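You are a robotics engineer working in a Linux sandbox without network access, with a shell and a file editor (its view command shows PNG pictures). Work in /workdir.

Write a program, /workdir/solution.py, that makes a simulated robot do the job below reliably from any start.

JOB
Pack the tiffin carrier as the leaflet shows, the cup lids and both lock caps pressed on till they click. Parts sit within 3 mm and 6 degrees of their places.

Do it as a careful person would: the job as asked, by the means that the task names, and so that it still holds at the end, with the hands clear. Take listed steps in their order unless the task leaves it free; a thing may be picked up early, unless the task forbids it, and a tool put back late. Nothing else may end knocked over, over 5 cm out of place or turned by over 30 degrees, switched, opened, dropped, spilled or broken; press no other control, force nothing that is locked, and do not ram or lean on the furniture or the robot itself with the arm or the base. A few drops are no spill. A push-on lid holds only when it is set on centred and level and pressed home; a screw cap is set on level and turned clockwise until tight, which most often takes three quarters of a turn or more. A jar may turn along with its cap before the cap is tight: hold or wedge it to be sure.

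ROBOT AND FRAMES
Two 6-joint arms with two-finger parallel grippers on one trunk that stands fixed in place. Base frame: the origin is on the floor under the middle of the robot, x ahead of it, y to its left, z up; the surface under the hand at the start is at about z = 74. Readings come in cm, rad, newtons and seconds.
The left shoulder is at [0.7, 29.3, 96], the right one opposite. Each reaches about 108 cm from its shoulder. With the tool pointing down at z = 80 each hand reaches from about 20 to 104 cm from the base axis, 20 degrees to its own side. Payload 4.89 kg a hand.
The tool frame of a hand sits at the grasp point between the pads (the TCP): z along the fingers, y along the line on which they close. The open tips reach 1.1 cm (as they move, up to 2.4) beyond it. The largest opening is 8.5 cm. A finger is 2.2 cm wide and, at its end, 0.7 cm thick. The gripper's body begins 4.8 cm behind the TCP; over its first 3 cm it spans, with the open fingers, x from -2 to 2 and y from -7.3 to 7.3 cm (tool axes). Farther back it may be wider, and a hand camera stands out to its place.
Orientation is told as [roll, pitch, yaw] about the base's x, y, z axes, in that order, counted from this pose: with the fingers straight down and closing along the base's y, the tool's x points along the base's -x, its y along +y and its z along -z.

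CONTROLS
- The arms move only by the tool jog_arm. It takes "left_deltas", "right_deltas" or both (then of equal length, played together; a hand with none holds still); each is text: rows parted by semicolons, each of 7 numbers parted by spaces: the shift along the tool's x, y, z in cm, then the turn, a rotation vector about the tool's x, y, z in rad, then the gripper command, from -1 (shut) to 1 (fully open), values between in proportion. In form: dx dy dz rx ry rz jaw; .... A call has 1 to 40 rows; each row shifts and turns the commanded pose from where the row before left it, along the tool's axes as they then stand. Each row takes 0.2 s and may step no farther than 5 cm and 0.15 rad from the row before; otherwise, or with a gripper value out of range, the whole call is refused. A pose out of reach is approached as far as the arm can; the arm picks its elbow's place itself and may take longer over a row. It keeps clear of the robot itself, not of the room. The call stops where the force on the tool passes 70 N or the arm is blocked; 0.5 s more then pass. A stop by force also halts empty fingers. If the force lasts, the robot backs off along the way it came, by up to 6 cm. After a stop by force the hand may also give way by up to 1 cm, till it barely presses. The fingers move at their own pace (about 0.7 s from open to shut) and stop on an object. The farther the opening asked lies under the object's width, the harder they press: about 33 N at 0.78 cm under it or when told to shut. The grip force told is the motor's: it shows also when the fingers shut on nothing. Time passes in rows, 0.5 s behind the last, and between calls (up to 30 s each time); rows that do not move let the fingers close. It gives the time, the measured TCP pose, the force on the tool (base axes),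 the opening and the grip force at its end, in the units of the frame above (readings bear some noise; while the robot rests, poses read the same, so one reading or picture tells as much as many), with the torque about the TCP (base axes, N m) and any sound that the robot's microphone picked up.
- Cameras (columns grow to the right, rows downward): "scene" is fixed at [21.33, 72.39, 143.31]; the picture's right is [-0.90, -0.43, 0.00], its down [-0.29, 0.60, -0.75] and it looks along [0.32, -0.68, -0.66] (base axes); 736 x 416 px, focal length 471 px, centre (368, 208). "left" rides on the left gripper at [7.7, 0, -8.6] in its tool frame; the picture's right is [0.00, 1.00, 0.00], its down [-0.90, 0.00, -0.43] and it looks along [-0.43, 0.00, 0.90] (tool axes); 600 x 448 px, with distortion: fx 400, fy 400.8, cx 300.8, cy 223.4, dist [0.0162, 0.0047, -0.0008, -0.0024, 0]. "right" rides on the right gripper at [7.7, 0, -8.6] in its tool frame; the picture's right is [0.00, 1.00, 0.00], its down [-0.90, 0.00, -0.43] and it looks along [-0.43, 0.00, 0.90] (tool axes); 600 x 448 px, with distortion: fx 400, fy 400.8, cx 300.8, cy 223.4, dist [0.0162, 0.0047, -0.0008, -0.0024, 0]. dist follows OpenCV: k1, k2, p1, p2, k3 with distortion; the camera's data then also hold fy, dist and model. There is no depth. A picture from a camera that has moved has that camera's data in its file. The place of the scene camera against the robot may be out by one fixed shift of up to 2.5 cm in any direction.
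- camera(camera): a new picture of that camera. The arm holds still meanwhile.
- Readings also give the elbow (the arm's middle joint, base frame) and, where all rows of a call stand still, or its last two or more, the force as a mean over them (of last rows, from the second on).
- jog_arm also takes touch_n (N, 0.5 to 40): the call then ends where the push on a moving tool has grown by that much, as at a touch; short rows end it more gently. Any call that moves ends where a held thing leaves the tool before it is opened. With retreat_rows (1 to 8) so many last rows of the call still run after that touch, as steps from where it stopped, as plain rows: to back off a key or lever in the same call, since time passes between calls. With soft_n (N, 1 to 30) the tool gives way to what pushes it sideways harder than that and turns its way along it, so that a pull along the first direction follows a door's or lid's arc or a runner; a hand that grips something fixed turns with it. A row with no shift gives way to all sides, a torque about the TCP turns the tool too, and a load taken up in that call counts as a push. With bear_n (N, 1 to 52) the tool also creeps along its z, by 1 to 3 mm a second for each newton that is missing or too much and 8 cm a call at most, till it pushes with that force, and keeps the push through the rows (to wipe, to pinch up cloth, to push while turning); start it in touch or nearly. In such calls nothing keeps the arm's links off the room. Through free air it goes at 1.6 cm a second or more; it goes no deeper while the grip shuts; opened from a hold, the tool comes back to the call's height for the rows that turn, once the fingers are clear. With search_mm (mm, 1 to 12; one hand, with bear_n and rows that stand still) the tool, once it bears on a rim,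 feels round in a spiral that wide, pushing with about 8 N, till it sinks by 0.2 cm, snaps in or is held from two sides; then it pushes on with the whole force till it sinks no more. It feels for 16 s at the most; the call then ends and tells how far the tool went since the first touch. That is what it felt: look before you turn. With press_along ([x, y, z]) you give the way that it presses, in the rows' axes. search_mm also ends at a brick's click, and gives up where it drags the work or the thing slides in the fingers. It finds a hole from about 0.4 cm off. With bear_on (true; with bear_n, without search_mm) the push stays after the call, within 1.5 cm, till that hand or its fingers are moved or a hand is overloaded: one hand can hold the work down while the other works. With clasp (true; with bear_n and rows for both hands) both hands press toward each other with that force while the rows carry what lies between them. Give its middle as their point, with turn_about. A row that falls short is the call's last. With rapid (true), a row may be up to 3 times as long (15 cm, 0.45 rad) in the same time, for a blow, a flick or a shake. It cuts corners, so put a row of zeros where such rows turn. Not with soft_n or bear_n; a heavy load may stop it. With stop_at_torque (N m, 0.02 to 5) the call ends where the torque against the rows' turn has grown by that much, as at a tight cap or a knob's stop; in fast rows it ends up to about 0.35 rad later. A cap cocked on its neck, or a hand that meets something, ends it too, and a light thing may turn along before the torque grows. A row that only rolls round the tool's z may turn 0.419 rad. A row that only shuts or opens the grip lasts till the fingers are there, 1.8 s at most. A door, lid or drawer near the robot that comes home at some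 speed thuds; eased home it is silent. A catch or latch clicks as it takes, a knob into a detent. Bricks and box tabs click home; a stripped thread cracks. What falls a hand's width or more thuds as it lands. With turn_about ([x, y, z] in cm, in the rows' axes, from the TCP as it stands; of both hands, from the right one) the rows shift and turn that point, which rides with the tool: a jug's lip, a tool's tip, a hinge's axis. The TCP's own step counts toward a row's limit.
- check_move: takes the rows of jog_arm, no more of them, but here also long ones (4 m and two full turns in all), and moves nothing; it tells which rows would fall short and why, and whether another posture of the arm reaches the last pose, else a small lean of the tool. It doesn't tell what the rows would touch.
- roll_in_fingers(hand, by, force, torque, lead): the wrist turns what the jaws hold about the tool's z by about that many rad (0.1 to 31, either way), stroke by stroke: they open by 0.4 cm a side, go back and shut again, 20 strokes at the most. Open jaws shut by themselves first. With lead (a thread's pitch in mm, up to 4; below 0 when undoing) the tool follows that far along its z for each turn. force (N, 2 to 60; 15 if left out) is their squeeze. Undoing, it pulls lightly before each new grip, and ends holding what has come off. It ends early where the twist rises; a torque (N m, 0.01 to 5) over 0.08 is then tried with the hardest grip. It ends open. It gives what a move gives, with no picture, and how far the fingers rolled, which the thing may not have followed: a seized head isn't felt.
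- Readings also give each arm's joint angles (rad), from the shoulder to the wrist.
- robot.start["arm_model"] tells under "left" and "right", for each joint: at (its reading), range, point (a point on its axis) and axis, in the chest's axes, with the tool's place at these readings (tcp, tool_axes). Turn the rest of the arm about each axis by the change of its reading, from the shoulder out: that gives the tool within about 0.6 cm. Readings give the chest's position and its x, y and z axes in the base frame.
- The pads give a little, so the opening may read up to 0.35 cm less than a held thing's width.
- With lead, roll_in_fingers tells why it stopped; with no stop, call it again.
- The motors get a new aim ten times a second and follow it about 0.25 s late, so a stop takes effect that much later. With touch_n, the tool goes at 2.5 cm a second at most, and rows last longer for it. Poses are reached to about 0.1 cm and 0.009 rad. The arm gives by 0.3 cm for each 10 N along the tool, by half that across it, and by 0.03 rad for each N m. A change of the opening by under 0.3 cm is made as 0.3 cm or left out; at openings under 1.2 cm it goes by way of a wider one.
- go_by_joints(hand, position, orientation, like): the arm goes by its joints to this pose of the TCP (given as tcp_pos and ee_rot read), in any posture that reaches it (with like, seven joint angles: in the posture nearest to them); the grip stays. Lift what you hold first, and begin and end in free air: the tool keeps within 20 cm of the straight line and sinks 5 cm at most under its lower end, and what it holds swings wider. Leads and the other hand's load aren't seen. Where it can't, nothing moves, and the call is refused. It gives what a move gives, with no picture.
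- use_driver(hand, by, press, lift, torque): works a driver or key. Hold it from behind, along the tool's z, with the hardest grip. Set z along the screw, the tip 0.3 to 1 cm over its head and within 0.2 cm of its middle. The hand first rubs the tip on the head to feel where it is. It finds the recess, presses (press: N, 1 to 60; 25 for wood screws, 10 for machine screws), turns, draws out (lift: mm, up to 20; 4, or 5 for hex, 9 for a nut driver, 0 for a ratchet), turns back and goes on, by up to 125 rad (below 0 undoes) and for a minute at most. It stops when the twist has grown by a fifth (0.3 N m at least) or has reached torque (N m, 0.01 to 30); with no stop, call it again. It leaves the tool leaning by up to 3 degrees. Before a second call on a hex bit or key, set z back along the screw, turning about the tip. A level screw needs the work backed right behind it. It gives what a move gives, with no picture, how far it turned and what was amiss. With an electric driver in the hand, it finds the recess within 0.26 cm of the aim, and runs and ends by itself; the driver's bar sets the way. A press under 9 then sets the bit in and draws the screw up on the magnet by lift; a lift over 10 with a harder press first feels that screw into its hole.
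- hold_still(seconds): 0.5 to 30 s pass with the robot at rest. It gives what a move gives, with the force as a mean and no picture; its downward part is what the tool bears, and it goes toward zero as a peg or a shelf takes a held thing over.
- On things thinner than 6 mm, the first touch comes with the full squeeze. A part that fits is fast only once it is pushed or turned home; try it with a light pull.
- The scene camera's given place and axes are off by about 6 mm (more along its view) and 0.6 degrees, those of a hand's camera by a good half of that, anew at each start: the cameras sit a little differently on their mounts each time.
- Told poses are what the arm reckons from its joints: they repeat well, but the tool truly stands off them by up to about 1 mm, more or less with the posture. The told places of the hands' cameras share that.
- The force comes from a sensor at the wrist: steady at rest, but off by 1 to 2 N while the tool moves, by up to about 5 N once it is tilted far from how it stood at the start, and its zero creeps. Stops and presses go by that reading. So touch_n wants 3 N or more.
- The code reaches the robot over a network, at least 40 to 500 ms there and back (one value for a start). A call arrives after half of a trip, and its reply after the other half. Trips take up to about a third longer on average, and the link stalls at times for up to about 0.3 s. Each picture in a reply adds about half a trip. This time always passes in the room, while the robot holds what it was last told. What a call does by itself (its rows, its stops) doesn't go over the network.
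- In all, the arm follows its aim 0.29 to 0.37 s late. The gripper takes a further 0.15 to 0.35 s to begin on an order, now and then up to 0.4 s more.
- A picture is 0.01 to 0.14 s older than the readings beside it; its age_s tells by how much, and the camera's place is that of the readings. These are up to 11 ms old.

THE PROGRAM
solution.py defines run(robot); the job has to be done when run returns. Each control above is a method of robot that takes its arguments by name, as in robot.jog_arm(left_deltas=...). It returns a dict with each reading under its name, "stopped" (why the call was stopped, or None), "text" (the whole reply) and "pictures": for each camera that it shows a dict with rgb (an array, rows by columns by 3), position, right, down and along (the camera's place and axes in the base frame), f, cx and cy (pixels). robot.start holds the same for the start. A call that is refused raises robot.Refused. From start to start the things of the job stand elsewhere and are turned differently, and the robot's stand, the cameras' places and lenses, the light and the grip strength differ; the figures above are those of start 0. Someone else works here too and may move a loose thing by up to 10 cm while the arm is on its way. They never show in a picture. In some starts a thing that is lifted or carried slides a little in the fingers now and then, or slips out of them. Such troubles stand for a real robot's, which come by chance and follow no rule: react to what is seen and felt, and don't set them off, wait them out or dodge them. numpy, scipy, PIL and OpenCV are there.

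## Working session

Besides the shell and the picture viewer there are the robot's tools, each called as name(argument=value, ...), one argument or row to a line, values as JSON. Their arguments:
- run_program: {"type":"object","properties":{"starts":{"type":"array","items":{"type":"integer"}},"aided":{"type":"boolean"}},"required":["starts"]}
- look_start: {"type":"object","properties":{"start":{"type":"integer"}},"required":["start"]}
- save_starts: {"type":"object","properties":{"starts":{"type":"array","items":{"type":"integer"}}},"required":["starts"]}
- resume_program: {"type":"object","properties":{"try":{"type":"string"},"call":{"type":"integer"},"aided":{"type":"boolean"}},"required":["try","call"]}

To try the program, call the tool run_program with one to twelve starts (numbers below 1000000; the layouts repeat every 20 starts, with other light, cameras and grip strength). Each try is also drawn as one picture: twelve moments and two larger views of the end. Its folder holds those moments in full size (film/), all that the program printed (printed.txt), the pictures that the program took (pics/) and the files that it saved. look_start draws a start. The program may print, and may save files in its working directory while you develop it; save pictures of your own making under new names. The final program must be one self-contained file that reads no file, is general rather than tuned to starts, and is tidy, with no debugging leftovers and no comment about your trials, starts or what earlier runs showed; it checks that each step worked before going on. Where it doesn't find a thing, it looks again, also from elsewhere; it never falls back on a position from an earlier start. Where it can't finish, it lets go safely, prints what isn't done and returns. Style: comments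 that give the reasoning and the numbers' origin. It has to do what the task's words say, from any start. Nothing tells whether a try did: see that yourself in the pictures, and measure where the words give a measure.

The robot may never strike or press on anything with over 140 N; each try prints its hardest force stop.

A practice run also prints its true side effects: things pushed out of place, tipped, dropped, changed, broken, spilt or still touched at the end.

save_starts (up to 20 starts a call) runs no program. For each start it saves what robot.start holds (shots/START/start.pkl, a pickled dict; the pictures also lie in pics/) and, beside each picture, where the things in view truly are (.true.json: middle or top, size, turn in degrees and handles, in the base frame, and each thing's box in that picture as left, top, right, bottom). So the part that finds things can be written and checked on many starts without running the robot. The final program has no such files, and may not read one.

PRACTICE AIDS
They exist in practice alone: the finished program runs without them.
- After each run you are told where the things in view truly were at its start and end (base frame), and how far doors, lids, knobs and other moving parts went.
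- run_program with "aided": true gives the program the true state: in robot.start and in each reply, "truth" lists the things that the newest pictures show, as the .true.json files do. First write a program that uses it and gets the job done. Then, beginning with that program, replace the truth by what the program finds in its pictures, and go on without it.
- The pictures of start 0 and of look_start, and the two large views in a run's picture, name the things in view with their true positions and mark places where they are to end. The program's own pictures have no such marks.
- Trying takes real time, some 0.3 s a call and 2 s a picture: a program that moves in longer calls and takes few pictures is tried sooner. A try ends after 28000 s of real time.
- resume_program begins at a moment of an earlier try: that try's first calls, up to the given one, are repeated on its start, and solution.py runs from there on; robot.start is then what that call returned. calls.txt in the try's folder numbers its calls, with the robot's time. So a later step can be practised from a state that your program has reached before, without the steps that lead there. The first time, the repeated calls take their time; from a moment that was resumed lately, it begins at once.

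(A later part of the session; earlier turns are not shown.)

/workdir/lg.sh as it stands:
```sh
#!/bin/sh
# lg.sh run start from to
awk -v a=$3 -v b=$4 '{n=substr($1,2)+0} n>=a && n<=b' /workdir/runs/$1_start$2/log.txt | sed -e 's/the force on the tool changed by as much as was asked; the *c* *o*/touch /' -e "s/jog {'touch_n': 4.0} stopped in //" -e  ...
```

run_program(
  starts=[1,2,3,4,6,7,8,10,11,12,16,17],
  aided=true,
)

```text
start 1: the program ran to its end; ended at 1613 s after 598 calls; force stops 0; side effects: none; picture: runs/020_start1/film.png
truly, at the start (base frame, cm): tiffin frame middle [69.5, -4.5, 84.4], turned -90.0 degrees; green tiffin tier middle [80.8, 37.7, 77.6], turned -51.0 degrees; cream tiffin tier middle [72.2, 15.2, 77.6], turned 96.0 degrees; pink tiffin tier middle [73.5, -23.0, 77.6], turned 0.0 degrees; dhal cup middle [57.7, 38.9, 76.5], turned -170.0 degrees; dhal cup middle [52.8, 10.5, 76.5], turned 168.0 degrees; roti parcel middle [52.3, 21.7, 76.6], turned -180.0 degrees; roti parcel middle [60.7, 14.0, 76.6], turned -90.0 degrees; vadai fritter middle [56.3, -45.7, 76.1], turned -61.0 degrees; vadai fritter middle [58.7, -30.0, 76.1], turned -88.0 degrees; vadai fritter middle [60.2, -20.5, 76.1], turned -90.0 degrees; vadai fritter middle [82.5, -11.3, 76.1], turned -109.0 degrees; tiffin cover middle [74.5, -40.3, 76.6], turned -90.0 degrees; tiffin handle middle [54.5, -4.5, 78.8], turned -90.0 degrees; orange cup lid middle [49.3, 38.2, 75.4], turned -41.0 degrees; orange cup lid middle [52.9, 28.6, 75.8], turned 84.0 degrees
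truly, at the end (base frame, cm): tiffin frame middle [69.5, -4.5, 84.4], turned -90.0 degrees; green tiffin tier middle [69.5, -4.4, 78.9], turned -90.0 degrees; cream tiffin tier middle [69.4, -4.4, 83.6], turned -90.0 degrees; pink tiffin tier middle [69.5, -4.4, 88.3], turned 90.0 degrees; tiffin cover middle [69.5, -4.4, 92.0], turned -58.0 degrees; tiffin handle middle [69.5, -4.4, 94.2], turned -91.0 degrees; brass lock cap middle [69.5, 3.5, 93.6], turned 75.0 degrees
The tiffin carrier is packed.

start 2: the program ran to its end; ended at 1921 s after 755 calls; force stops 0; side effects: none; picture: runs/020_start2/film.png
truly, at the start (base frame, cm): tiffin frame middle [82.5, -7.8, 84.4], turned 173.0 degrees; green tiffin tier middle [90.2, 35.2, 77.5], turned -89.0 degrees; cream tiffin tier middle [88.5, 9.0, 77.6], turned 0.0 degrees; pink tiffin tier middle [88.5, -28.0, 77.6], turned 0.0 degrees; dhal cup middle [76.6, 33.3, 76.5], turned 26.0 degrees; dhal cup middle [77.2, 21.0, 76.5], turned 116.0 degrees; roti parcel middle [66.7, 6.0, 76.6], turned 57.0 degrees; roti parcel middle [75.7, 9.0, 76.6], turned -90.0 degrees; vadai fritter middle [68.0, -25.5, 76.1], turned -90.0 degrees; vadai fritter middle [73.9, -25.8, 76.1], turned 89.0 degrees; vadai fritter middle [96.7, -48.2, 76.1], turned -55.0 degrees; vadai fritter middle [67.9, -49.5, 76.1], turned 77.0 degrees; tiffin cover middle [84.7, -44.4, 76.6], turned 90.0 degrees; tiffin handle middle [69.5, -9.5, 78.8], turned -90.0 degrees; orange cup lid middle [64.3, 39.3, 74.8], turned 166.0 degrees; orange cup lid middle [68.0, 24.0, 75.8], turned 170.0 degrees
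truly, at the end (base frame, cm): tiffin frame middle [82.5, -7.8, 84.4], turned 173.0 degrees; green tiffin tier middle [82.6, -7.7, 78.9], turned 173.0 degrees; cream tiffin tier middle [82.6, -7.7, 83.6], turned -7.0 degrees; pink tiffin tier middle [82.5, -7.7, 88.3], turned -6.0 degrees; tiffin cover middle [82.4, -7.7, 92.0], turned 107.0 degrees; tiffin handle middle [82.4, -7.7, 94.2], turned 173.0 degrees; brass lock cap middle [90.5, -8.7, 93.6], turned 167.0 degrees; brass lock cap middle [74.6, -6.8, 93.6], turned 109.0 degrees
Trying again: the cover slipped out of the fingers.
Trying again: the cover slipped out of the fingers.
Trying again: the cover slipped out of the fingers.
Trying again: the carrier is not seen under the hand.
The tiffin carrier is packed.

start 3: the program ran to its end; ended at 685 s after 228 calls; force stops 0; side effects: none; picture: runs/020_start3/film.png
truly, at the start (base frame, cm): tiffin frame middle [82.7, -12.4, 84.4], turned -10.0 degrees; green tiffin tier middle [83.5, 26.0, 77.6], turned 0.0 degrees; cream tiffin tier middle [83.5, 9.0, 77.6], turned 0.0 degrees; pink tiffin tier middle [84.8, -29.7, 77.6], turned 178.0 degrees; dhal cup middle [79.9, 40.8, 75.5], turned -54.0 degrees; dhal cup middle [70.5, 21.5, 76.5], turned -90.0 degrees; roti parcel middle [60.0, 10.8, 76.6], turned -54.0 degrees; roti parcel middle [69.8, 7.4, 76.6], turned 79.0 degrees; vadai fritter middle [62.1, -43.9, 76.1], turned -31.0 degrees; vadai fritter middle [61.5, -51.5, 76.1], turned 105.0 degrees; vadai fritter middle [70.2, -25.5, 76.1], turned -90.0 degrees; vadai fritter middle [73.4, -41.5, 76.1], turned -154.0 degrees; tiffin cover middle [84.5, -45.3, 76.6], turned -90.0 degrees; tiffin handle middle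 [64.5, -9.5, 78.8], turned -90.0 degrees; orange cup lid middle [63.3, 30.0, 75.8], turned -90.0 degrees; orange cup lid middle [63.3, 21.0, 75.8], turned -90.0 degrees
truly, at the end (base frame, cm): tiffin frame middle [82.7, -12.4, 84.4], turned -11.0 degrees; green tiffin tier middle [82.7, -12.3, 78.9], turned -11.0 degrees; cream tiffin tier middle [80.6, 15.7, 77.6], turned -1.0 degrees; pink tiffin tier middle [84.8, -29.7, 77.6], turned 178.0 degrees; dhal cup middle [71.6, -2.5, 76.5], turned -97.0 degrees; dhal cup middle [83.4, -9.2, 78.3], turned -44.0 degrees; roti parcel middle [60.0, 10.8, 76.6], turned -54.0 degrees; roti parcel middle [69.8, 7.4, 76.6], turned 79.0 degrees; vadai fritter middle [62.1, -43.9, 76.1], turned -31.0 degrees; vadai fritter middle [61.5, -51.5, 76.1], turned 105.0 degrees; vadai fritter middle [70.2, -25.5, 76.1], turned -90.0 degrees; vadai fritter middle [73.4, -41.5, 76.1], turned -154.0 degrees; tiffin cover middle [84.5, -45.3, 76.6], turned -90.0 degrees; tiffin handle middle [64.5, -9.5, 78.8], turned -90.0 degrees; orange cup lid middle [63.3, 30.0, 75.8], turned -90.0 degrees; orange cup lid middle [63.3, 21.0, 75.8], turned -90.0 degrees
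Trying again: the right hand finds no free way.
Trying again: the right hand finds no free way.
Trying again: the right hand finds no free way.
Trying again: the right hand finds no free way.
Trying again: the right hand finds no free way.
Trying again: the right hand finds no free way.
Trying again: the right hand finds no free way.
Trying again: the right hand finds no free way.
Trying again: the right hand finds no free way.
Giving up: the dhal cup could not be packed. Not packed: dhal cup, cup lid, cup lid, cream tier, roti parcel, roti parcel, pink tier, vadai, vadai, vadai, vadai, cover, handle, lock cap, lock cap.

start 4: the program ran to its end; ended at 1523 s after 611 calls; force stops 0; side effects: none; picture: runs/020_start4/film.png
truly, at the start (base frame, cm): tiffin frame middle [77.5, -6.1, 84.4], turned -10.0 degrees; green tiffin tier middle [86.5, 33.4, 77.6], turned 140.0 degrees; cream tiffin tier middle [83.5, 14.0, 77.6], turned 0.0 degrees; pink tiffin tier middle [83.5, -23.0, 77.6], turned 0.0 degrees; dhal cup middle [70.5, 35.0, 76.5], turned -90.0 degrees; dhal cup middle [69.9, 47.2, 75.5], turned 106.0 degrees; roti parcel middle [64.0, 17.1, 76.6], turned 83.0 degrees; roti parcel middle [70.7, 14.0, 76.6], turned -90.0 degrees; vadai fritter middle [58.5, -2.0, 75.7], turned -136.0 degrees; vadai fritter middle [57.4, -40.2, 75.1], turned 92.0 degrees; vadai fritter middle [60.5, -20.7, 76.1], turned -113.0 degrees; vadai fritter middle [58.5, -30.2, 75.7], turned -71.0 degrees; tiffin cover middle [84.5, -40.3, 76.6], turned -90.0 degrees; tiffin handle middle [64.5, -4.5, 78.8], turned -90.0 degrees; orange cup lid middle [58.4, 34.4, 75.5], turned 178.0 degrees; orange cup lid middle [68.5, 27.9, 75.8], turned 176.0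 degrees
truly, at the end (base frame, cm): tiffin frame middle [83.9, -5.6, 84.4], turned -14.0 degrees; green tiffin tier middle [84.0, -5.5, 78.9], turned 166.0 degrees; cream tiffin tier middle [84.0, -5.5, 83.6], turned -14.0 degrees; pink tiffin tier middle [84.0, -5.5, 88.3], turned -14.0 degrees; dhal cup middle [83.3, -8.7, 78.3], turned 154.0 degrees; roti parcel middle [84.6, -3.0, 83.1], turned -15.0 degrees; roti parcel middle [83.4, -8.0, 83.1], turned 166.0 degrees; tiffin cover middle [84.0, -5.6, 92.0], turned -63.0 degrees; tiffin handle middle [84.0, -5.6, 94.2], turned 165.0 degrees; brass lock cap middle [91.7, -7.6, 93.6], turned -77.0 degrees; brass lock cap middle [76.2, -3.6, 93.6], turned 160.0 degrees
The tiffin carrier is packed.

start 6: the program ran to its end; ended at 1554 s after 625 calls; force stops 0; side effects: none; picture: runs/020_start6/film.png
truly, at the start (base frame, cm): tiffin frame middle [79.5, 5.5, 84.4], turned -90.0 degrees; green tiffin tier middle [85.5, 43.6, 77.6], turned 53.0 degrees; cream tiffin tier middle [83.5, 24.0, 77.6], turned 0.0 degrees; pink tiffin tier middle [83.5, -13.0, 77.6], turned 0.0 degrees; dhal cup middle [63.4, 33.7, 76.5], turned 6.0 degrees; dhal cup middle [70.5, 36.5, 76.5], turned -90.0 degrees; roti parcel middle [63.5, 24.0, 76.6], turned -90.0 degrees; roti parcel middle [70.7, 24.0, 76.6], turned -90.0 degrees; vadai fritter middle [58.3, -23.2, 75.6], turned -86.0 degrees; vadai fritter middle [60.2, -33.2, 76.1], turned 160.0 degrees; vadai fritter middle [59.8, 6.3, 76.1], turned -96.0 degrees; vadai fritter middle [57.4, -4.3, 75.1], turned 37.0 degrees; tiffin cover middle [84.5, -30.3, 76.6], turned -90.0 degrees; tiffin handle middle [64.5, 5.5, 78.8], turned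 -90.0 degrees; orange cup lid middle [67.5, 48.4, 75.8], turned 85.0 degrees; orange cup lid middle [66.1, 58.1, 74.8], turned 83.0 degrees
truly, at the end (base frame, cm): tiffin frame middle [79.5, 5.5, 84.4], turned -90.0 degrees; green tiffin tier middle [79.6, 5.6, 78.9], turned -90.0 degrees; cream tiffin tier middle [79.5, 5.6, 83.6], turned 90.0 degrees; pink tiffin tier middle [79.6, 5.6, 88.3], turned -90.0 degrees; tiffin cover middle [79.5, 5.6, 92.0], turned -60.0 degrees; tiffin handle middle [79.5, 5.6, 94.2], turned -90.0 degrees; brass lock cap middle [79.5, 13.5, 93.6], turned 91.0 degrees
Trying again: the lock cap does not sit right.
The tiffin carrier is packed.

start 7: the program ran to its end; ended at 2708 s after 1318 calls; force stops 0; side effects: none; picture: runs/020_start7/film.png
truly, at the start (base frame, cm): tiffin frame middle [75.1, -3.8, 84.4], turned -89.0 degrees; green tiffin tier middle [78.4, 31.7, 77.6], turned 1.0 degrees; cream tiffin tier middle [82.2, 16.0, 77.6], turned -3.0 degrees; pink tiffin tier middle [79.4, -22.3, 77.6], turned 1.0 degrees; dhal cup middle [65.3, 35.5, 76.5], turned -89.0 degrees; dhal cup middle [65.5, 27.0, 76.5], turned -89.0 degrees; roti parcel middle [55.7, 15.7, 76.6], turned 36.0 degrees; roti parcel middle [66.8, 16.8, 76.6], turned -138.0 degrees; vadai fritter middle [53.6, -1.6, 75.6], turned -64.0 degrees; vadai fritter middle [56.5, -32.6, 76.1], turned -84.0 degrees; vadai fritter middle [59.0, -24.2, 76.1], turned 171.0 degrees; vadai fritter middle [66.2, -27.5, 76.1], turned -89.0 degrees; tiffin cover middle [80.7, -39.5, 76.6], turned -89.0 degrees; tiffin handle middle [60.1, -4.1, 78.8], turned -89.0 degrees; orange cup lid middle [56.3, 41.0, 75.4], turned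 161.0 degrees; orange cup lid middle [54.8, 25.9, 75.8], turned -66.0 degrees
truly, at the end (base frame, cm): tiffin frame middle [75.1, -3.9, 84.4], turned -89.0 degrees; green tiffin tier middle [74.9, -3.9, 78.9], turned 91.0 degrees; cream tiffin tier middle [82.2, 16.0, 77.6], turned -3.0 degrees; pink tiffin tier middle [79.4, -22.3, 77.6], turned 1.0 degrees; dhal cup middle [78.2, -3.9, 78.3], turned -82.0 degrees; roti parcel middle [55.7, 15.7, 76.6], turned 36.0 degrees; roti parcel middle [66.8, 16.8, 76.6], turned -138.0 degrees; vadai fritter middle [53.6, -1.6, 75.6], turned -64.0 degrees; vadai fritter middle [56.5, -32.6, 76.1], turned -84.0 degrees; vadai fritter middle [59.0, -24.2, 76.1], turned 171.0 degrees; vadai fritter middle [66.2, -27.5, 76.1], turned -89.0 degrees; tiffin cover middle [80.7, -39.5, 76.6], turned -89.0 degrees; tiffin handle middle [60.1, -4.1, 78.8], turned -89.0 degrees; orange cup lid middle [54.8, 25.9, 75.8], turned -66.0 degrees; brass lock cap middle [53.7, -19.4, 75.0], turned -177.0 degrees; brass lock cap middle [51.3, -42.8, 74.8], turned 39.0 degrees
Trying again: the dhal cup was not where it was expected.
Trying again: a dhal cup is nowhere to be seen.
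Trying again: a dhal cup is nowhere to be seen.
Trying again: a dhal cup is nowhere to be seen.
Trying again: the dhal cup was not where it was expected.
Trying again: a dhal cup is nowhere to be seen.
Trying again: a dhal cup is nowhere to be seen.
Trying again: a dhal cup is nowhere to be seen.
Trying again: a dhal cup is nowhere to be seen.
Trying again: a dhal cup is nowhere to be seen.
Trying again: a dhal cup is nowhere to be seen.
Trying again: a dhal cup is nowhere to be seen.
Giving up: the dhal cup could not be packed. Not packed: dhal cup, cup lid, cup lid, cream tier, roti parcel, roti parcel, pink tier, vadai, vadai, vadai, vadai, cover, handle, lock cap, lock cap.

start 8: the program ran to its end; ended at 1474 s after 606 calls; force stops 0; side effects: none; picture: runs/020_start8/film.png
truly, at the start (base frame, cm): tiffin frame middle [79.5, -9.5, 84.4], turned -90.0 degrees; green tiffin tier middle [92.6, 25.9, 77.6], turned 179.0 degrees; cream tiffin tier middle [83.5, 9.0, 77.6], turned 0.0 degrees; pink tiffin tier middle [83.5, -28.0, 77.6], turned 0.0 degrees; dhal cup middle [81.1, 41.9, 75.5], turned -30.0 degrees; dhal cup middle [72.7, 28.2, 76.5], turned 63.0 degrees; roti parcel middle [64.4, 18.3, 76.6], turned -10.0 degrees; roti parcel middle [70.7, 9.0, 76.6], turned -90.0 degrees; vadai fritter middle [58.1, -46.0, 75.6], turned 179.0 degrees; vadai fritter middle [69.9, -40.4, 76.1], turned 149.0 degrees; vadai fritter middle [57.8, -13.3, 75.5], turned 38.0 degrees; vadai fritter middle [70.2, -33.0, 76.1], turned -90.0 degrees; tiffin cover middle [83.1, -46.1, 76.6], turned -162.0 degrees; tiffin handle middle [64.5, -9.5, 78.8], turned -90.0 degrees; orange cup lid middle [61.8, 36.7, 75.3], turned -171.0 degrees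; orange cup lid middle [63.3, 26.9, 75.8], turned 180.0 degrees
truly, at the end (base frame, cm): tiffin frame middle [79.5, -9.5, 84.4], turned -90.0 degrees; green tiffin tier middle [79.5, -9.6, 78.9], turned 90.0 degrees; cream tiffin tier middle [79.5, -9.6, 83.6], turned 90.0 degrees; pink tiffin tier middle [79.5, -9.6, 88.3], turned -90.0 degrees; roti parcel middle [77.0, -9.6, 83.1], turned -90.0 degrees; tiffin cover middle [79.5, -9.6, 92.0], turned -129.0 degrees; tiffin handle middle [79.5, -9.6, 94.2], turned -90.0 degrees; brass lock cap middle [79.5, -1.5, 93.6], turned 130.0 degrees
The tiffin carrier is packed.

start 10: the program ran to its end; ended at 1632 s after 585 calls; force stops 0; side effects: none; picture: runs/020_start10/film.png
truly, at the start (base frame, cm): tiffin frame middle [63.5, -9.9, 84.4], turned -90.0 degrees; green tiffin tier middle [73.1, 31.2, 77.6], turned 41.0 degrees; cream tiffin tier middle [67.6, 8.6, 77.6], turned 0.0 degrees; pink tiffin tier middle [67.5, -28.4, 77.6], turned 0.0 degrees; dhal cup middle [54.6, 29.6, 76.5], turned -90.0 degrees; dhal cup middle [49.1, 40.0, 75.5], turned -168.0 degrees; roti parcel middle [46.4, 4.3, 76.6], turned 176.0 degrees; roti parcel middle [54.8, 8.6, 76.6], turned -90.0 degrees; vadai fritter middle [46.3, -39.3, 76.1], turned 165.0 degrees; vadai fritter middle [75.4, -14.4, 76.1], turned -29.0 degrees; vadai fritter middle [42.4, -11.0, 75.6], turned 140.0 degrees; vadai fritter middle [50.5, -28.1, 76.1], turned 134.0 degrees; tiffin cover middle [68.5, -45.7, 76.6], turned -90.0 degrees; tiffin handle middle [48.5, -9.9, 78.8], turned -90.0 degrees; orange cup lid middle [46.3, 11.8, 75.8], turned -174.0 degrees; orange cup lid middle [52.5, 20.8, 75.8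], turned -143.0 degrees
truly, at the end (base frame, cm): tiffin frame middle [63.5, -9.9, 84.4], turned -90.0 degrees; green tiffin tier middle [63.7, -9.9, 78.9], turned -90.0 degrees; cream tiffin tier middle [63.6, -9.9, 83.6], turned -90.0 degrees; pink tiffin tier middle [63.6, -9.9, 88.3], turned 91.0 degrees; roti parcel middle [66.1, -9.8, 83.1], turned 90.0 degrees; roti parcel middle [61.1, -9.9, 83.1], turned -89.0 degrees; vadai fritter middle [61.0, -7.4, 87.3], turned -11.0 degrees; vadai fritter middle [66.3, -7.2, 87.3], turned 5.0 degrees; vadai fritter middle [66.2, -12.5, 87.3], turned 92.0 degrees; tiffin cover middle [63.6, -10.0, 92.0], turned -56.0 degrees; tiffin handle middle [63.5, -10.0, 94.2], turned -89.0 degrees; brass lock cap middle [63.6, -17.9, 93.6], turned -118.0 degrees; brass lock cap middle [63.5, -1.9, 93.6], turned 108.0 degrees
Trying again: the vadai was not where it was expected.
Trying again: the right hand finds no free way.
The tiffin carrier is packed.

start 11: the program ran to its end; ended at 1842 s after 619 calls; force stops 0; side effects: none; picture: runs/020_start11/film.png
truly, at the start (base frame, cm): tiffin frame middle [69.7, -4.3, 84.4], turned -90.0 degrees; green tiffin tier middle [76.5, 35.3, 77.6], turned -104.0 degrees; cream tiffin tier middle [73.6, 14.2, 77.6], turned 0.0 degrees; pink tiffin tier middle [73.8, -22.8, 77.6], turned 0.0 degrees; dhal cup middle [61.2, 36.2, 76.5], turned 17.0 degrees; dhal cup middle [60.5, 26.7, 76.5], turned -90.0 degrees; roti parcel middle [50.6, 9.9, 76.6], turned -21.0 degrees; roti parcel middle [51.1, 20.1, 76.6], turned -45.0 degrees; vadai fritter middle [50.5, -23.1, 76.1], turned -77.0 degrees; vadai fritter middle [62.5, -37.1, 76.1],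 turned -115.0 degrees; vadai fritter middle [51.8, -37.5, 76.1], turned 135.0 degrees; vadai fritter middle [81.1, -11.7, 76.1], turned -156.0 degrees; tiffin cover middle [75.0, -40.0, 76.6], turned -90.0 degrees; tiffin handle middle [54.7, -4.4, 78.8], turned -90.0 degrees; orange cup lid middle [53.3, 38.2, 75.8], turned -80.0 degrees; orange cup lid middle [48.5, -1.9, 75.5], turned 87.0 degrees
truly, at the end (base frame, cm): tiffin frame middle [69.7, -4.3, 84.4], turned -90.0 degrees; green tiffin tier middle [69.8, -4.2, 78.9], turned 90.0 degrees; cream tiffin tier middle [69.8, -4.3, 83.6], turned 90.0 degrees; pink tiffin tier middle [69.7, -4.3, 88.3], turned 90.0 degrees; roti parcel middle [72.6, -4.2, 83.1], turned -89.0 degrees; roti parcel middle [67.4, -4.2, 83.1], turned -89.0 degrees; vadai fritter middle [72.3, -7.0, 87.3], turned -122.0 degrees; vadai fritter middle [67.1, -7.1, 87.3], turned -57.0 degrees; tiffin cover middle [69.8, -4.3, 92.0], turned -66.0 degrees; tiffin handle middle [69.7, -4.3, 94.2], turned -90.0 degrees; brass lock cap middle [69.8, -12.3, 93.6], turned -117.0 degrees; brass lock cap middle [48.2, -14.0, 74.8], turned -135.0 degrees
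Trying again: no hand can bring the lock cap to its place.
Trying again: no hand can bring the lock cap to its place.
Trying again: no hand can bring the lock cap to its place.
Trying again: no hand can bring the lock cap to its place.
Trying again: no hand can bring the lock cap to its place.
Trying again: no hand can bring the lock cap to its place.
Trying again: no hand can bring the lock cap to its place.
Trying again: no hand can bring the lock cap to its place.
Trying again: no hand can bring the lock cap to its place.
Trying again: no hand can bring the lock cap to its place.
Giving up: the lock cap could not be packed. Not packed: lock cap.

start 12: the program ran to its end; ended at 2264 s after 850 calls; force stops 0; side effects: none; picture: runs/020_start12/film.png
truly, at the start (base frame, cm): tiffin frame middle [72.1, -4.6, 84.4], turned -157.0 degrees; green tiffin tier middle [73.5, 31.0, 77.6], turned 0.0 degrees; cream tiffin tier middle [73.5, 14.0, 77.6], turned 0.0 degrees; pink tiffin tier middle [73.5, -23.0, 77.6], turned 0.0 degrees; dhal cup middle [54.0, 46.9, 75.5], turned 31.0 degrees; dhal cup middle [59.5, 31.5, 76.5], turned -80.0 degrees; roti parcel middle [52.6, 17.2, 76.6], turned -156.0 degrees; roti parcel middle [60.7, 14.0, 76.6], turned -90.0 degrees; vadai fritter middle [48.5, -23.8, 75.7], turned -64.0 degrees; vadai fritter middle [63.1, -40.8, 76.1], turned 157.0 degrees; vadai fritter middle [56.9, -19.1, 76.1], turned 179.0 degrees; vadai fritter middle [47.3, -7.1, 75.1], turned -100.0 degrees; tiffin cover middle [74.5, -40.3, 76.6], turned -90.0 degrees; tiffin handle middle [54.5, -4.5, 78.8], turned -90.0 degrees; orange cup lid middle [66.2, 47.7, 74.8], turned -96.0 degrees; orange cup lid middle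 [49.9, 29.6, 75.8], turned -49.0 degrees
truly, at the end (base frame, cm): tiffin frame middle [72.1, -4.6, 84.4], turned -157.0 degrees; green tiffin tier middle [72.1, -4.6, 78.9], turned 23.0 degrees; cream tiffin tier middle [72.1, -4.7, 83.6], turned 23.0 degrees; pink tiffin tier middle [72.1, -4.7, 88.3], turned 23.0 degrees; tiffin cover middle [72.2, -4.8, 92.0], turned -51.0 degrees; tiffin handle middle [72.2, -4.7, 94.2], turned -156.0 degrees; brass lock cap middle [79.5, -1.4, 93.6], turned 92.0 degrees; brass lock cap middle [64.8, -7.8, 93.6], turned 174.0 degrees
Trying again: the vadai does not sit right.
Trying again: the vadai was not where it was expected.
Trying again: the vadai does not sit right.
Trying again: the lock cap does not go into its place.
The tiffin carrier is packed.

start 16: the program ran to its end; ended at 1644 s after 625 calls; force stops 0; side effects: none; picture: runs/020_start16/film.png
truly, at the start (base frame, cm): tiffin frame middle [84.5, 5.5, 84.4], turned -90.0 degrees; green tiffin tier middle [91.0, 50.5, 77.5], turned 56.0 degrees; cream tiffin tier middle [88.5, 24.0, 77.6], turned 0.0 degrees; pink tiffin tier middle [88.5, -13.0, 77.6], turned 0.0 degrees; dhal cup middle [75.3, 57.2, 75.5], turned 10.0 degrees; dhal cup middle [75.5, 36.5, 76.5], turned -90.0 degrees; roti parcel middle [66.8, 20.1, 76.6], turned 16.0 degrees; roti parcel middle [75.7, 24.0, 76.6], turned -90.0 degrees; vadai fritter middle [62.6, -4.6, 75.4], turned -99.0 degrees; vadai fritter middle [63.7, -24.6, 75.7], turned -88.0 degrees; vadai fritter middle [68.9, -12.5, 76.1], turned 25.0 degrees; vadai fritter middle [62.8, 9.6, 75.5], turned -10.0 degrees; tiffin cover middle [89.5, -30.3, 76.6], turned -90.0 degrees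; tiffin handle middle [69.5, 5.5, 78.8], turned -90.0 degrees; orange cup lid middle [65.3, 55.0, 74.8], turned 72.0 degrees; orange cup lid middle [63.7, 38.2, 75.6], turned 167.0 degrees
truly, at the end (base frame, cm): tiffin frame middle [84.5, 5.5, 84.4], turned -90.0 degrees; green tiffin tier middle [84.5, 5.5, 78.9], turned 90.0 degrees; cream tiffin tier middle [84.4, 5.5, 83.6], turned 90.0 degrees; pink tiffin tier middle [84.4, 5.6, 88.3], turned -90.0 degrees; tiffin cover middle [84.4, 5.6, 92.0], turned -79.0 degrees; tiffin handle middle [84.4, 5.6, 94.2], turned -90.0 degrees; brass lock cap middle [84.5, -2.5, 93.6], turned -143.0 degrees; brass lock cap middle [84.5, 13.5, 93.6], turned 170.0 degrees
The tiffin carrier is packed.

start 17: the program ran to its end; ended at 1590 s after 628 calls; force stops 0; side effects: none; picture: runs/020_start17/film.png
truly, at the start (base frame, cm): tiffin frame middle [80.8, 10.0, 84.4], turned -90.0 degrees; green tiffin tier middle [91.8, 51.3, 77.6], turned -80.0 degrees; cream tiffin tier middle [84.7, 28.5, 77.6], turned 0.0 degrees; pink tiffin tier middle [84.9, -8.5, 77.6], turned 0.0 degrees; dhal cup middle [71.7, 49.5, 76.5], turned -90.0 degrees; dhal cup middle [71.7, 41.0, 76.5], turned -90.0 degrees; roti parcel middle [64.7, 28.4, 76.6], turned -90.0 degrees; roti parcel middle [71.9, 28.5, 76.6], turned -90.0 degrees; vadai fritter middle [72.2, -6.0, 76.1], turned 7.0 degrees; vadai fritter middle [67.4, -16.5, 76.1], turned -18.0 degrees; vadai fritter middle [75.6, -26.9, 76.1], turned 4.0 degrees; vadai fritter middle [58.1, 1.5, 75.1], turned 38.0 degrees; tiffin cover middle [86.0, -25.8, 76.6], turned -90.0 degrees; tiffin handle middle [65.8, 9.9, 78.8], turned -90.0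 degrees; orange cup lid middle [70.3, 63.1, 74.8], turned 180.0 degrees; orange cup lid middle [61.0, 37.9, 75.8], turned 109.0 degrees
truly, at the end (base frame, cm): tiffin frame middle [80.8, 10.0, 84.4], turned -90.0 degrees; green tiffin tier middle [80.9, 10.1, 78.9], turned -90.0 degrees; cream tiffin tier middle [80.9, 10.1, 83.6], turned 90.0 degrees; pink tiffin tier middle [80.9, 10.0, 88.3], turned -90.0 degrees; tiffin cover middle [80.9, 9.9, 92.0], turned -64.0 degrees; tiffin handle middle [80.9, 10.0, 94.2], turned -90.0 degrees; brass lock cap middle [80.8, 2.0, 93.6], turned -126.0 degrees; brass lock cap middle [80.8, 18.0, 93.6], turned 60.0 degrees
The tiffin carrier is packed.
```

```bash
cd /workdir; echo == 3; ./lg.sh 020 3 60 175 170 | tail -42; echo == 7; ./lg.sh 020 7 60 300 170 | head -50
```

```text
== 3
[107 283s] ATTEMPT dhal cup [0. 3.29 1.8]
[112 299s] measure dhal cup [79.85 40.77 75.37] sc 0.97 tilt 0 err[-0.05 -0.03 -0.13] tilt 0/0
[112 299s] plan_relay
[112 299s] carry left cost 0.1 g0.0 pick 0.0/6.40 put 0.0/6.40 lean 0,0 to [71.62 -2.62 75.]
[119 316s] picked w 4.96 gf 18.3
[119 316s] put_down
[121 323s] hold [0.01 -0.02 -0.06][-0. -0. 0.] sc 0.81 was err[0.04 -0.09 -0.15] tilt 0/0 now err[0.02 -0.1 -0.09] tilt 0/0
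[123 330s] row 21 (left: touch tcp [71.58, -2.53, 78.45] F [-0.3, 0.1, 0.5] w 4.96
[123 330s] left 0.23
[126 335s] ATTEMPT dhal cup [0. 3.29 1.8]
[131 356s] measure dhal cup [71.7 -2.56 76.62] sc 0.98 tilt 0 err[0.2 -0.06 0.12] tilt 0/0
[131 356s] carry right cost 2.7 g0.0 pick 0.0/6.40 put 2.7/6.40 lean 0,0 to [82.29 -15.6 76.9]
[132 359s] ! pick the right hand finds no free way
[132 359s] ! carry the right hand finds no free way
[132 359s] ! attempt the right hand finds no free way
[132 359s] ATTEMPT dhal cup [0. 3.29 1.8]
[132 359s] find_carrier
[136 369s] carrier sc 0.89 n 208 d [-0.02 -0.01 0.07] -0.0 err[0.2 0.02 0.22] tilt 0/0 dyaw 0.0
[142 394s] measure dhal cup [71.67 -2.58 76.63] sc 0.98 tilt 0 err[0.17 -0.08 0.13] tilt 0/0
[142 394s] carry right cost 4.2 g0.0 pick 0.0/6.40 put 2.7/6.40 lean 0,0 to [82.27 -15.61 76.97]
[143 396s] ! pick the right hand finds no free way
[143 396s] ! carry the right hand finds no free way
[143 396s] ! attempt the right hand finds no free way
[143 396s] ATTEMPT dhal cup [0. 3.29 1.8]
[143 396s] find_carrier
[147 406s] carrier sc 0.88 n 208 d [0. 0.02 -0.02] -0.0 err[0.2 0.03 0.2] tilt 0/0 dyaw -0.0
[153 431s] measure dhal cup [71.66 -2.6 76.62] sc 0.98 tilt 0 err[0.16 -0.1 0.12] tilt 0/0
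[153 431s] carry right cost 5.3 g1.0 pick 0.0/6.40 put 4.2/6.40 lean 12,12 to [82.27 -15.59 76.95]
[154 433s] ! pick the right hand finds no free way
[154 433s] ! carry the right hand finds no free way
[154 433s] ! attempt the right hand finds no free way
[154 433s] ATTEMPT dhal cup [0. 3.29 1.8]
[154 433s] find_carrier
[158 444s] carrier sc 0.91 n 208 d [-0.01 -0.01 0.02] 0.0 err[0.19 0.02 0.22] tilt 0/0 dyaw 0.0
[164 469s] measure dhal cup [71.66 -2.57 76.66] sc 0.96 tilt 0 err[0.16 -0.07 0.16] tilt 0/0
[164 469s] carry right cost 5.6 g1.0 pick 0.1/6.40 put 4.6/6.40 lean 12,12 to [82.27 -15.61 76.97]
[171 488s] picked w 4.96 gf 18.1
[171 488s] unload
[171 488s] put_down
[173 490s] hold [0.02 0.01 0.03][-0. -0. -0.] sc 0.90 was err[0.22 0.02 0.18] tilt 0/0 now err[0.21 0.03 0.14] tilt 0/0
[175 496s] row 21 (right: touch tcp [71.27, -2.62, 78.64] F [-1.2, 0.5, 1.0] w 4.96
[175 496s] left 0.24
== 7
[66 174s] picked w 0.43 gf 25.6
[68 182s] hold [-0.09 0.03 0.19][-0. 0. 0.2] sc 0.81 was err[0.08 0.01 -0.11] tilt 0/0 dyaw 0.2 now err[0.05 0.11 -0.3] tilt 0/0 dyaw -0.0
[68 182s] carrier sc 0.95 n 42 d [-0.04 0.01 -0.] -0.0 err[-0.04 -0.09 -0.07] tilt 0/0 dyaw 0.1
[71 197s] jog {'touch_n': 6.0} stopped in row 36 (left: touch tcp [68.26, -4.01, 81.12] F [-0.2, 0.0, -1.2] w 0.43
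[71 197s] left 0.07
[78 212s] measure green tier [74.97 -3.93 78.77] sc 0.86 tilt 0 err[0.07 -0.03 -0.13] tilt 0/0 dyaw 0.0
[78 212s] sits True [-0.03 0.09 -0.01]
[78 212s] ATTEMPT dhal cup [0. -3.29 1.8]
[82 223s] measure dhal cup [65.34 35.44 76.39] sc 0.85 tilt 0 err[0.04 -0.06 -0.11] tilt 0/0
[82 223s] carry left cost 3.8 g0.0 pick 0.0/6.40 put 3.7/6.40 lean 0,0 to [78.25 -3.86 76.68]
[89 239s] picked w 4.87 gf 18.1
[90 241s] jog {} stopped in row 6 (left: the held thing left the tool; the commanded pose is now the thud tcp [65.33, 35.5, 95.46] F [-1.0, 0.1, -0.4] w 4.61
[97 252s] measure dhal cup None
[101 260s] measure dhal cup None
[101 260s] search dhal cup
[156 364s] ! carry the dhal cup was not where it was expected
[156 364s] ! attempt the dhal cup was not where it was expected
[156 364s] ATTEMPT dhal cup [0. -3.29 1.8]
[156 364s] find_carrier
[161 381s] carrier sc 0.89 n 385 d [0. 0. 0.01] -0.1 err[-0.13 -0.02 -0.06] tilt 0/0 dyaw 0.0
[165 393s] measure dhal cup None
[169 400s] measure dhal cup None
[169 400s] search dhal cup
[250 557s] ! search a dhal cup is nowhere to be seen
[250 557s] ! attempt a dhal cup is nowhere to be seen
[250 557s] ATTEMPT dhal cup [0. -3.29 1.8]
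[250 557s] search dhal cup
```

```bash
cd /workdir && echo == 11; ./lg.sh 020 11 520 620 170 | tail -45 | head -24; for n in 1 2 3 4 6 7 8 10 11 12 16 17; do tail -1 runs/020_start$n/log.txt; done
```

```text
== 11
[576 1525s] ! plan_relay no hand can bring the lock cap to its place
[576 1525s] ! attempt no hand can bring the lock cap to its place
[576 1525s] ATTEMPT lock cap [8.85 0. 18.65]
[580 1560s] measure lock cap [48.09 -14.06 74.99] sc 0.89 tilt 0 
[582 1564s] measure lock cap [48.09 -14.06 74.97] sc 0.89 tilt 0 
[582 1564s] plan_relay
[582 1564s] ! plan_relay no hand can bring the lock cap to its place
[582 1564s] ! attempt no hand can bring the lock cap to its place
[582 1564s] ATTEMPT lock cap [8.85 0. 18.65]
[586 1600s] measure lock cap [48.11 -14.07 74.91] sc 0.91 tilt 0 
[588 1603s] measure lock cap [48.11 -14.07 74.91] sc 0.91 tilt 0 
[588 1603s] plan_relay
[588 1603s] ! plan_relay no hand can bring the lock cap to its place
[588 1603s] ! attempt no hand can bring the lock cap to its place
[588 1603s] ATTEMPT lock cap [8.85 0. 18.65]
[592 1641s] measure lock cap [48.1 -14.09 74.95] sc 0.94 tilt 0 
[594 1645s] measure lock cap [48.1 -14.09 74.95] sc 0.94 tilt 0 
[594 1645s] plan_relay
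[594 1645s] ! plan_relay no hand can bring the lock cap to its place
[594 1645s] ! attempt no hand can bring the lock cap to its place
[594 1645s] ATTEMPT lock cap [8.85 0. 18.65]
[598 1682s] measure lock cap [48.09 -14.07 74.91] sc 0.91 tilt 0 
[600 1685s] measure lock cap [48.09 -14.07 74.91] sc 0.91 tilt 0 
[600 1685s] plan_relay
[598 1613s] real 2348
[755 1921s] real 2814
[228 685s] real 953
[611 1523s] real 2142
[625 1553s] real 2278
[1318 2708s] real 3341
[606 1474s] real 2144
[585 1631s] real 2301
[619 1842s] real 2703
[850 2264s] real 3260
[625 1644s] real 2372
[628 1590s] real 2272
```

```bash
cd /workdir && cat tools/t8.py; python tools/t8.py 020 7 88 104 dhal
```

```text
exec(open('/workdir/tools/lib.py').read())
run,n=sys.argv[1],int(sys.argv[2]);a,b=int(sys.argv[3]),int(sys.argv[4])
ims=[]
for r in recs(run,n):
    if a<=r['n']<=b:
        s=load(r);im=s.rgb[:,:,::-1].copy();cv2.putText(im,f"{r['n']} {r['where'][-2:]}",(3,18),0,.6,(0,255,255),2);ims.append(im)
        print(r['n'],r['side'],r['width'],s.tool[:3,3],[(t['name'],np.round(t['centre'],2),t['tilt']) for t in r['truth'] if len(sys.argv)>5 and sys.argv[5] in t['name']])
sheet(ims[:9],3)
95 left 8.47 [69.12 36.84 84.65] [('dhal cup', array([63.8, 44.2, 75.5]), 180), ('dhal cup', array([65.5, 27. , 76.5]), 0)]
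97 left 8.47 [62.59 34.49 85.18] [('dhal cup', array([63.8, 44.2, 75.5]), 180), ('dhal cup', array([65.5, 27. , 76.5]), 0)]
99 left 8.47 [69.19 36.85 88.67] [('dhal cup', array([63.8, 44.2, 75.5]), 180), ('dhal cup', array([65.5, 27. , 76.5]), 0)]
101 left 8.47 [62.39 34.42 88.91] [('dhal cup', array([63.8, 44.2, 75.5]), 180), ('dhal cup', array([65.5, 27. , 76.5]), 0)]
103 left 8.47 [ 69.09  36.84 100.72] [('dhal cup', array([63.8, 44.2, 75.5]), 180), ('dhal cup', array([65.5, 27. , 76.5]), 0)]
```

View /workdir/out/m1.png

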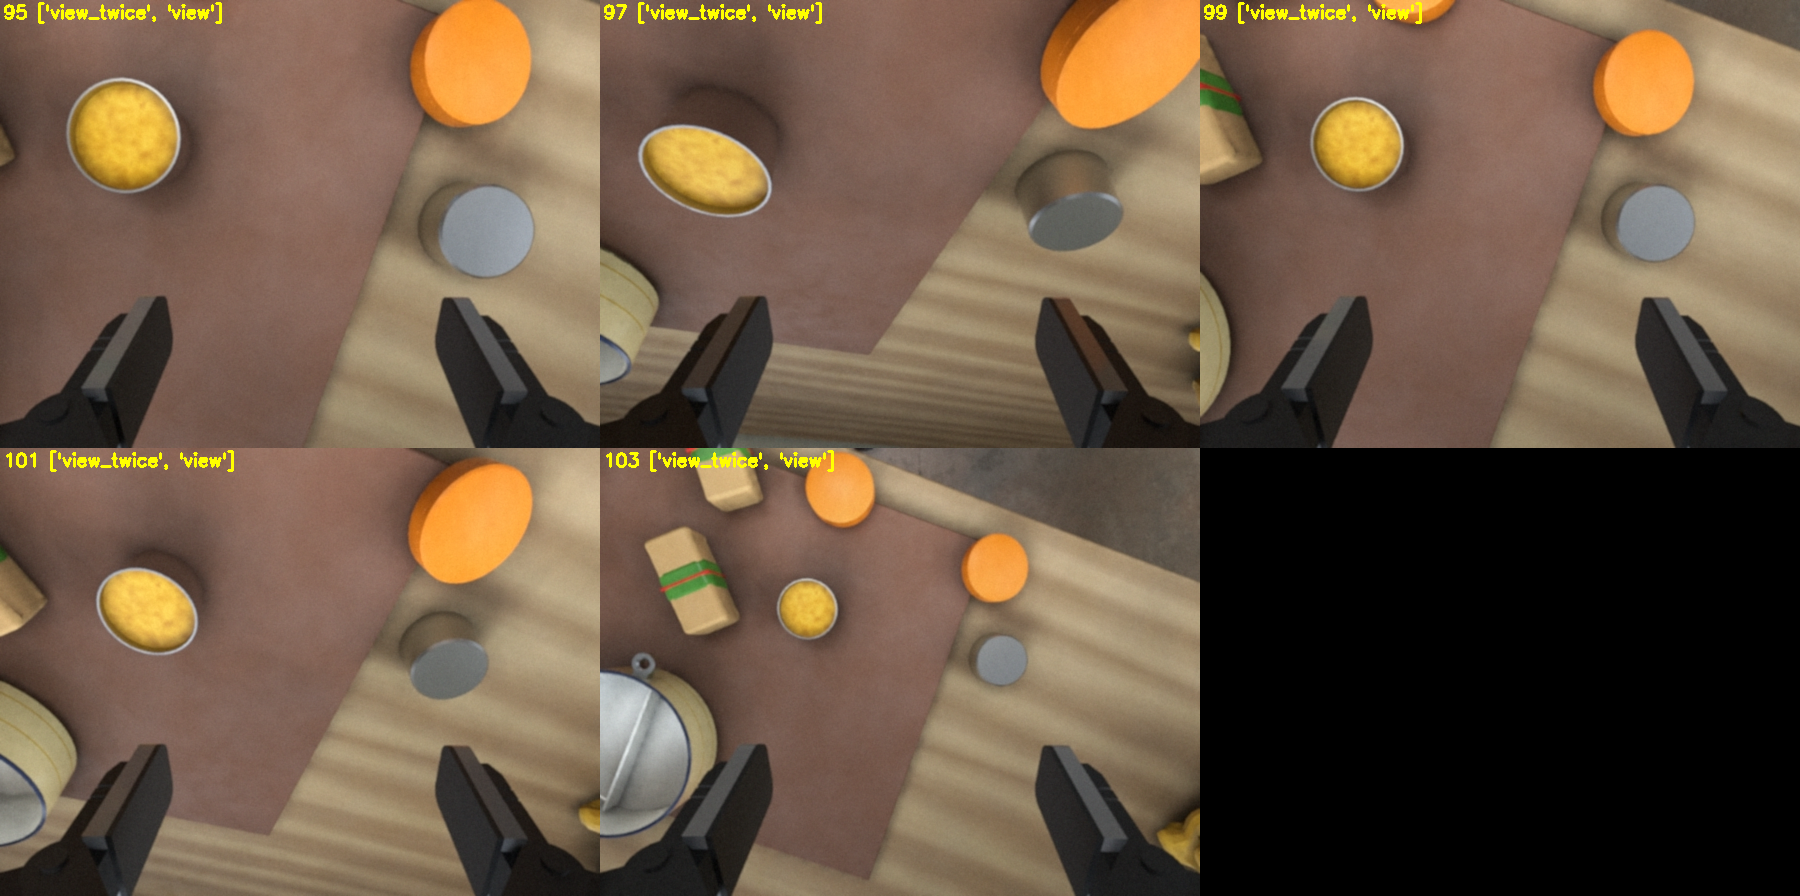

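```bash
cd /workdir && for f in runs/01[3-9]_*/log.txt runs/020*/log.txt; do grep -H -E "left the tool|! check_hold" $f | sed -e 's/runs.//; s/.log.txt//; s/jog {[^}]*} stopped in//; s/the held thing left the tool; the commanded pose is now the//' | cut -c1-150; done; echo; ./lg.sh 020 2 420 560 150 | grep -v -E "carrier sc|left 0" | sed -n '/ATTEMPT cover/,$p' | head -60
```

```text
013_start1:[511 1329s]     row 14 (right hand): the held thing left the tool; the commanded pose is now th thud tcp [73.9, -25.26, 102.69] F [0.9, -0.
013_start2:[158 408s]     row 10 (right hand): the held thing left the tool; the commanded pose is now th None tcp [70.57, -32.58, 83.62] F [0.1, 0.4,
013_start2:[428 1031s]     row 8 (left hand):   thud tcp [88.0, 15.87, 101.59] F [1.0, -0.5, 0.5] w 0.0
013_start5:[711 1821s]     row 1 (right hand):  None tcp [61.7, -12.58, 78.06] F [-0.3, -0.3, 0.1] w 3.74
013_start8:[344 823s]     row 30 (right hand): the held thing left the tool; the commanded pose is now th None tcp [77.25, -11.86, 96.35] F [-0.6, -1.
013_start8:[388 937s]     row 1 (right hand):  None tcp [81.32, -7.59, 89.36] F [-0.6, -1.1, 0.9] w 3.85
013_start8:[411 993s]     row 4 (right hand):  None tcp [81.68, -7.3, 96.64] F [-0.7, -0.9, -0.4] w 3.8
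018_start13:[616 1504s]     row 10 (right hand): the held thing left the tool; the commanded pose is now th None tcp [61.08, -3.1, 82.63] F [-0.6, -3.
018_start13:[644 1576s]     row 32 (right hand): the held thing left the tool; the commanded pose is now th thud tcp [73.17, -27.86, 99.11] F [-1.0, -
018_start8:[578 1365s]     row 18 (right hand): the held thing left the tool; the commanded pose is now th thud tcp [82.47, -39.09, 102.77] F [-1.7, -
019_start11:[139 376s]     row 14 (left hand):  thud tcp [57.0, 30.3, 99.64] F [-0.5, -0.1, -1.1] w 5.31
019_start9:[89 221s]     row 9 (left hand):   None tcp [65.57, 49.94, 83.5] F [-0.2, 0.3, -1.0] w 4.61
019_start9:[432 982s]     row 3 (left hand):   None tcp [60.52, -27.38, 77.84] F [0.2, 0.0, 0.3] w 4.03
020_start11:[375 964s]     row 3 (right hand):  None tcp [62.89, -37.25, 77.91] F [0.5, -0.7, 1.2] w 4.03
020_start12:[461 1224s]   ! check_hold the vadai is not in the fingers
020_start2:[501 1241s]     row 20 (right hand): the held thing left the tool; the commanded pose is now th thud tcp [83.56, -22.58, 102.65] F [-0.3, -
020_start2:[527 1296s]     row 6 (right hand):  None tcp [84.05, -27.08, 82.37] F [-0.1, -0.2, -0.5] w 0.0
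020_start2:[549 1345s]     row 9 (right hand):  None tcp [84.06, -27.06, 83.74] F [0.0, 0.0, -0.2] w 0.0
020_start4:[390 1007s]     row 3 (right hand):  None tcp [60.14, -20.91, 77.95] F [-0.1, -0.6, 0.1] w 4.03
020_start7:[90 241s]     row 6 (left hand):   thud tcp [65.33, 35.5, 95.46] F [-1.0, 0.1, -0.4] w 4.61

[489 1208s] ATTEMPT cover [0. 0. 15.3]
[493 1217s] measure cover [84.68 -44.51 76.7] sc 0.98 tilt 0 err[-0.02 -0.11 0.1] tilt 0/0
[493 1217s] carry right cost 0.6 g0.0 pick 0.0/4.59 put 0.6/4.59 lean 0,0 to [82.49 -7.83 90.46]
[500 1237s] picked w 2.35 gf 31.1
[501 1241s] jog {} stopped in row 20 (right: the held thing left the tool; the commanded pose is now th thud tcp [83.56, -22.58, 102.65] F [-0.3, -0.3
[508 1254s] measure cover None
[512 1262s] measure cover [84.04 -27.24 76.76] sc 0.98 tilt 0 err[-0.06 -0.14 0.16] tilt 0/0
[512 1262s] ! carry the cover slipped out of the fingers
[512 1262s] ! attempt the cover slipped out of the fingers
[512 1262s] ATTEMPT cover [0. 0. 15.3]
[512 1262s] find_carrier
[520 1279s] measure cover [84.06 -27.26 76.74] sc 0.98 tilt 0 err[-0.04 -0.16 0.14] tilt 0/0
[520 1279s] carry right cost 0.6 g0.0 pick 0.0/4.59 put 0.5/4.59 lean 0,0 to [82.46 -7.84 90.45]
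[527 1296s] jog {} stopped in row 6 (right: the held thing left the tool; the commanded pose is now the tcp [84.05, -27.08, 82.37] F [-0.1, -0.2, -0.5
[527 1296s] ! pick the cover slipped out of the fingers
[534 1310s] measure cover [83.97 -27.23 76.74] sc 0.98 tilt 0 err[-0.03 -0.13 0.14] tilt 0/0
[534 1310s] ! carry the cover slipped out of the fingers
[534 1310s] ! attempt the cover slipped out of the fingers
[534 1310s] ATTEMPT cover [0. 0. 15.3]
[534 1310s] find_carrier
[542 1327s] measure cover [83.99 -27.24 76.72] sc 0.98 tilt 0 err[-0.01 -0.14 0.12] tilt 0/0
[542 1327s] carry right cost 0.5 g0.0 pick 0.0/4.59 put 0.5/4.59 lean 0,0 to [82.45 -7.85 90.45]
[549 1345s] jog {} stopped in row 9 (right: the held thing left the tool; the commanded pose is now the tcp [84.06, -27.06, 83.74] F [0.0, 0.0, -0.2] 
[549 1345s] ! pick the cover slipped out of the fingers
[556 1358s] measure cover [83.99 -27.31 76.75] sc 0.98 tilt 0 err[-0.01 -0.11 0.15] tilt 0/0
[556 1358s] ! carry the cover slipped out of the fingers
[556 1358s] ! attempt the cover slipped out of the fingers
[556 1358s] ATTEMPT cover [0. 0. 15.3]
[556 1358s] find_carrier
```

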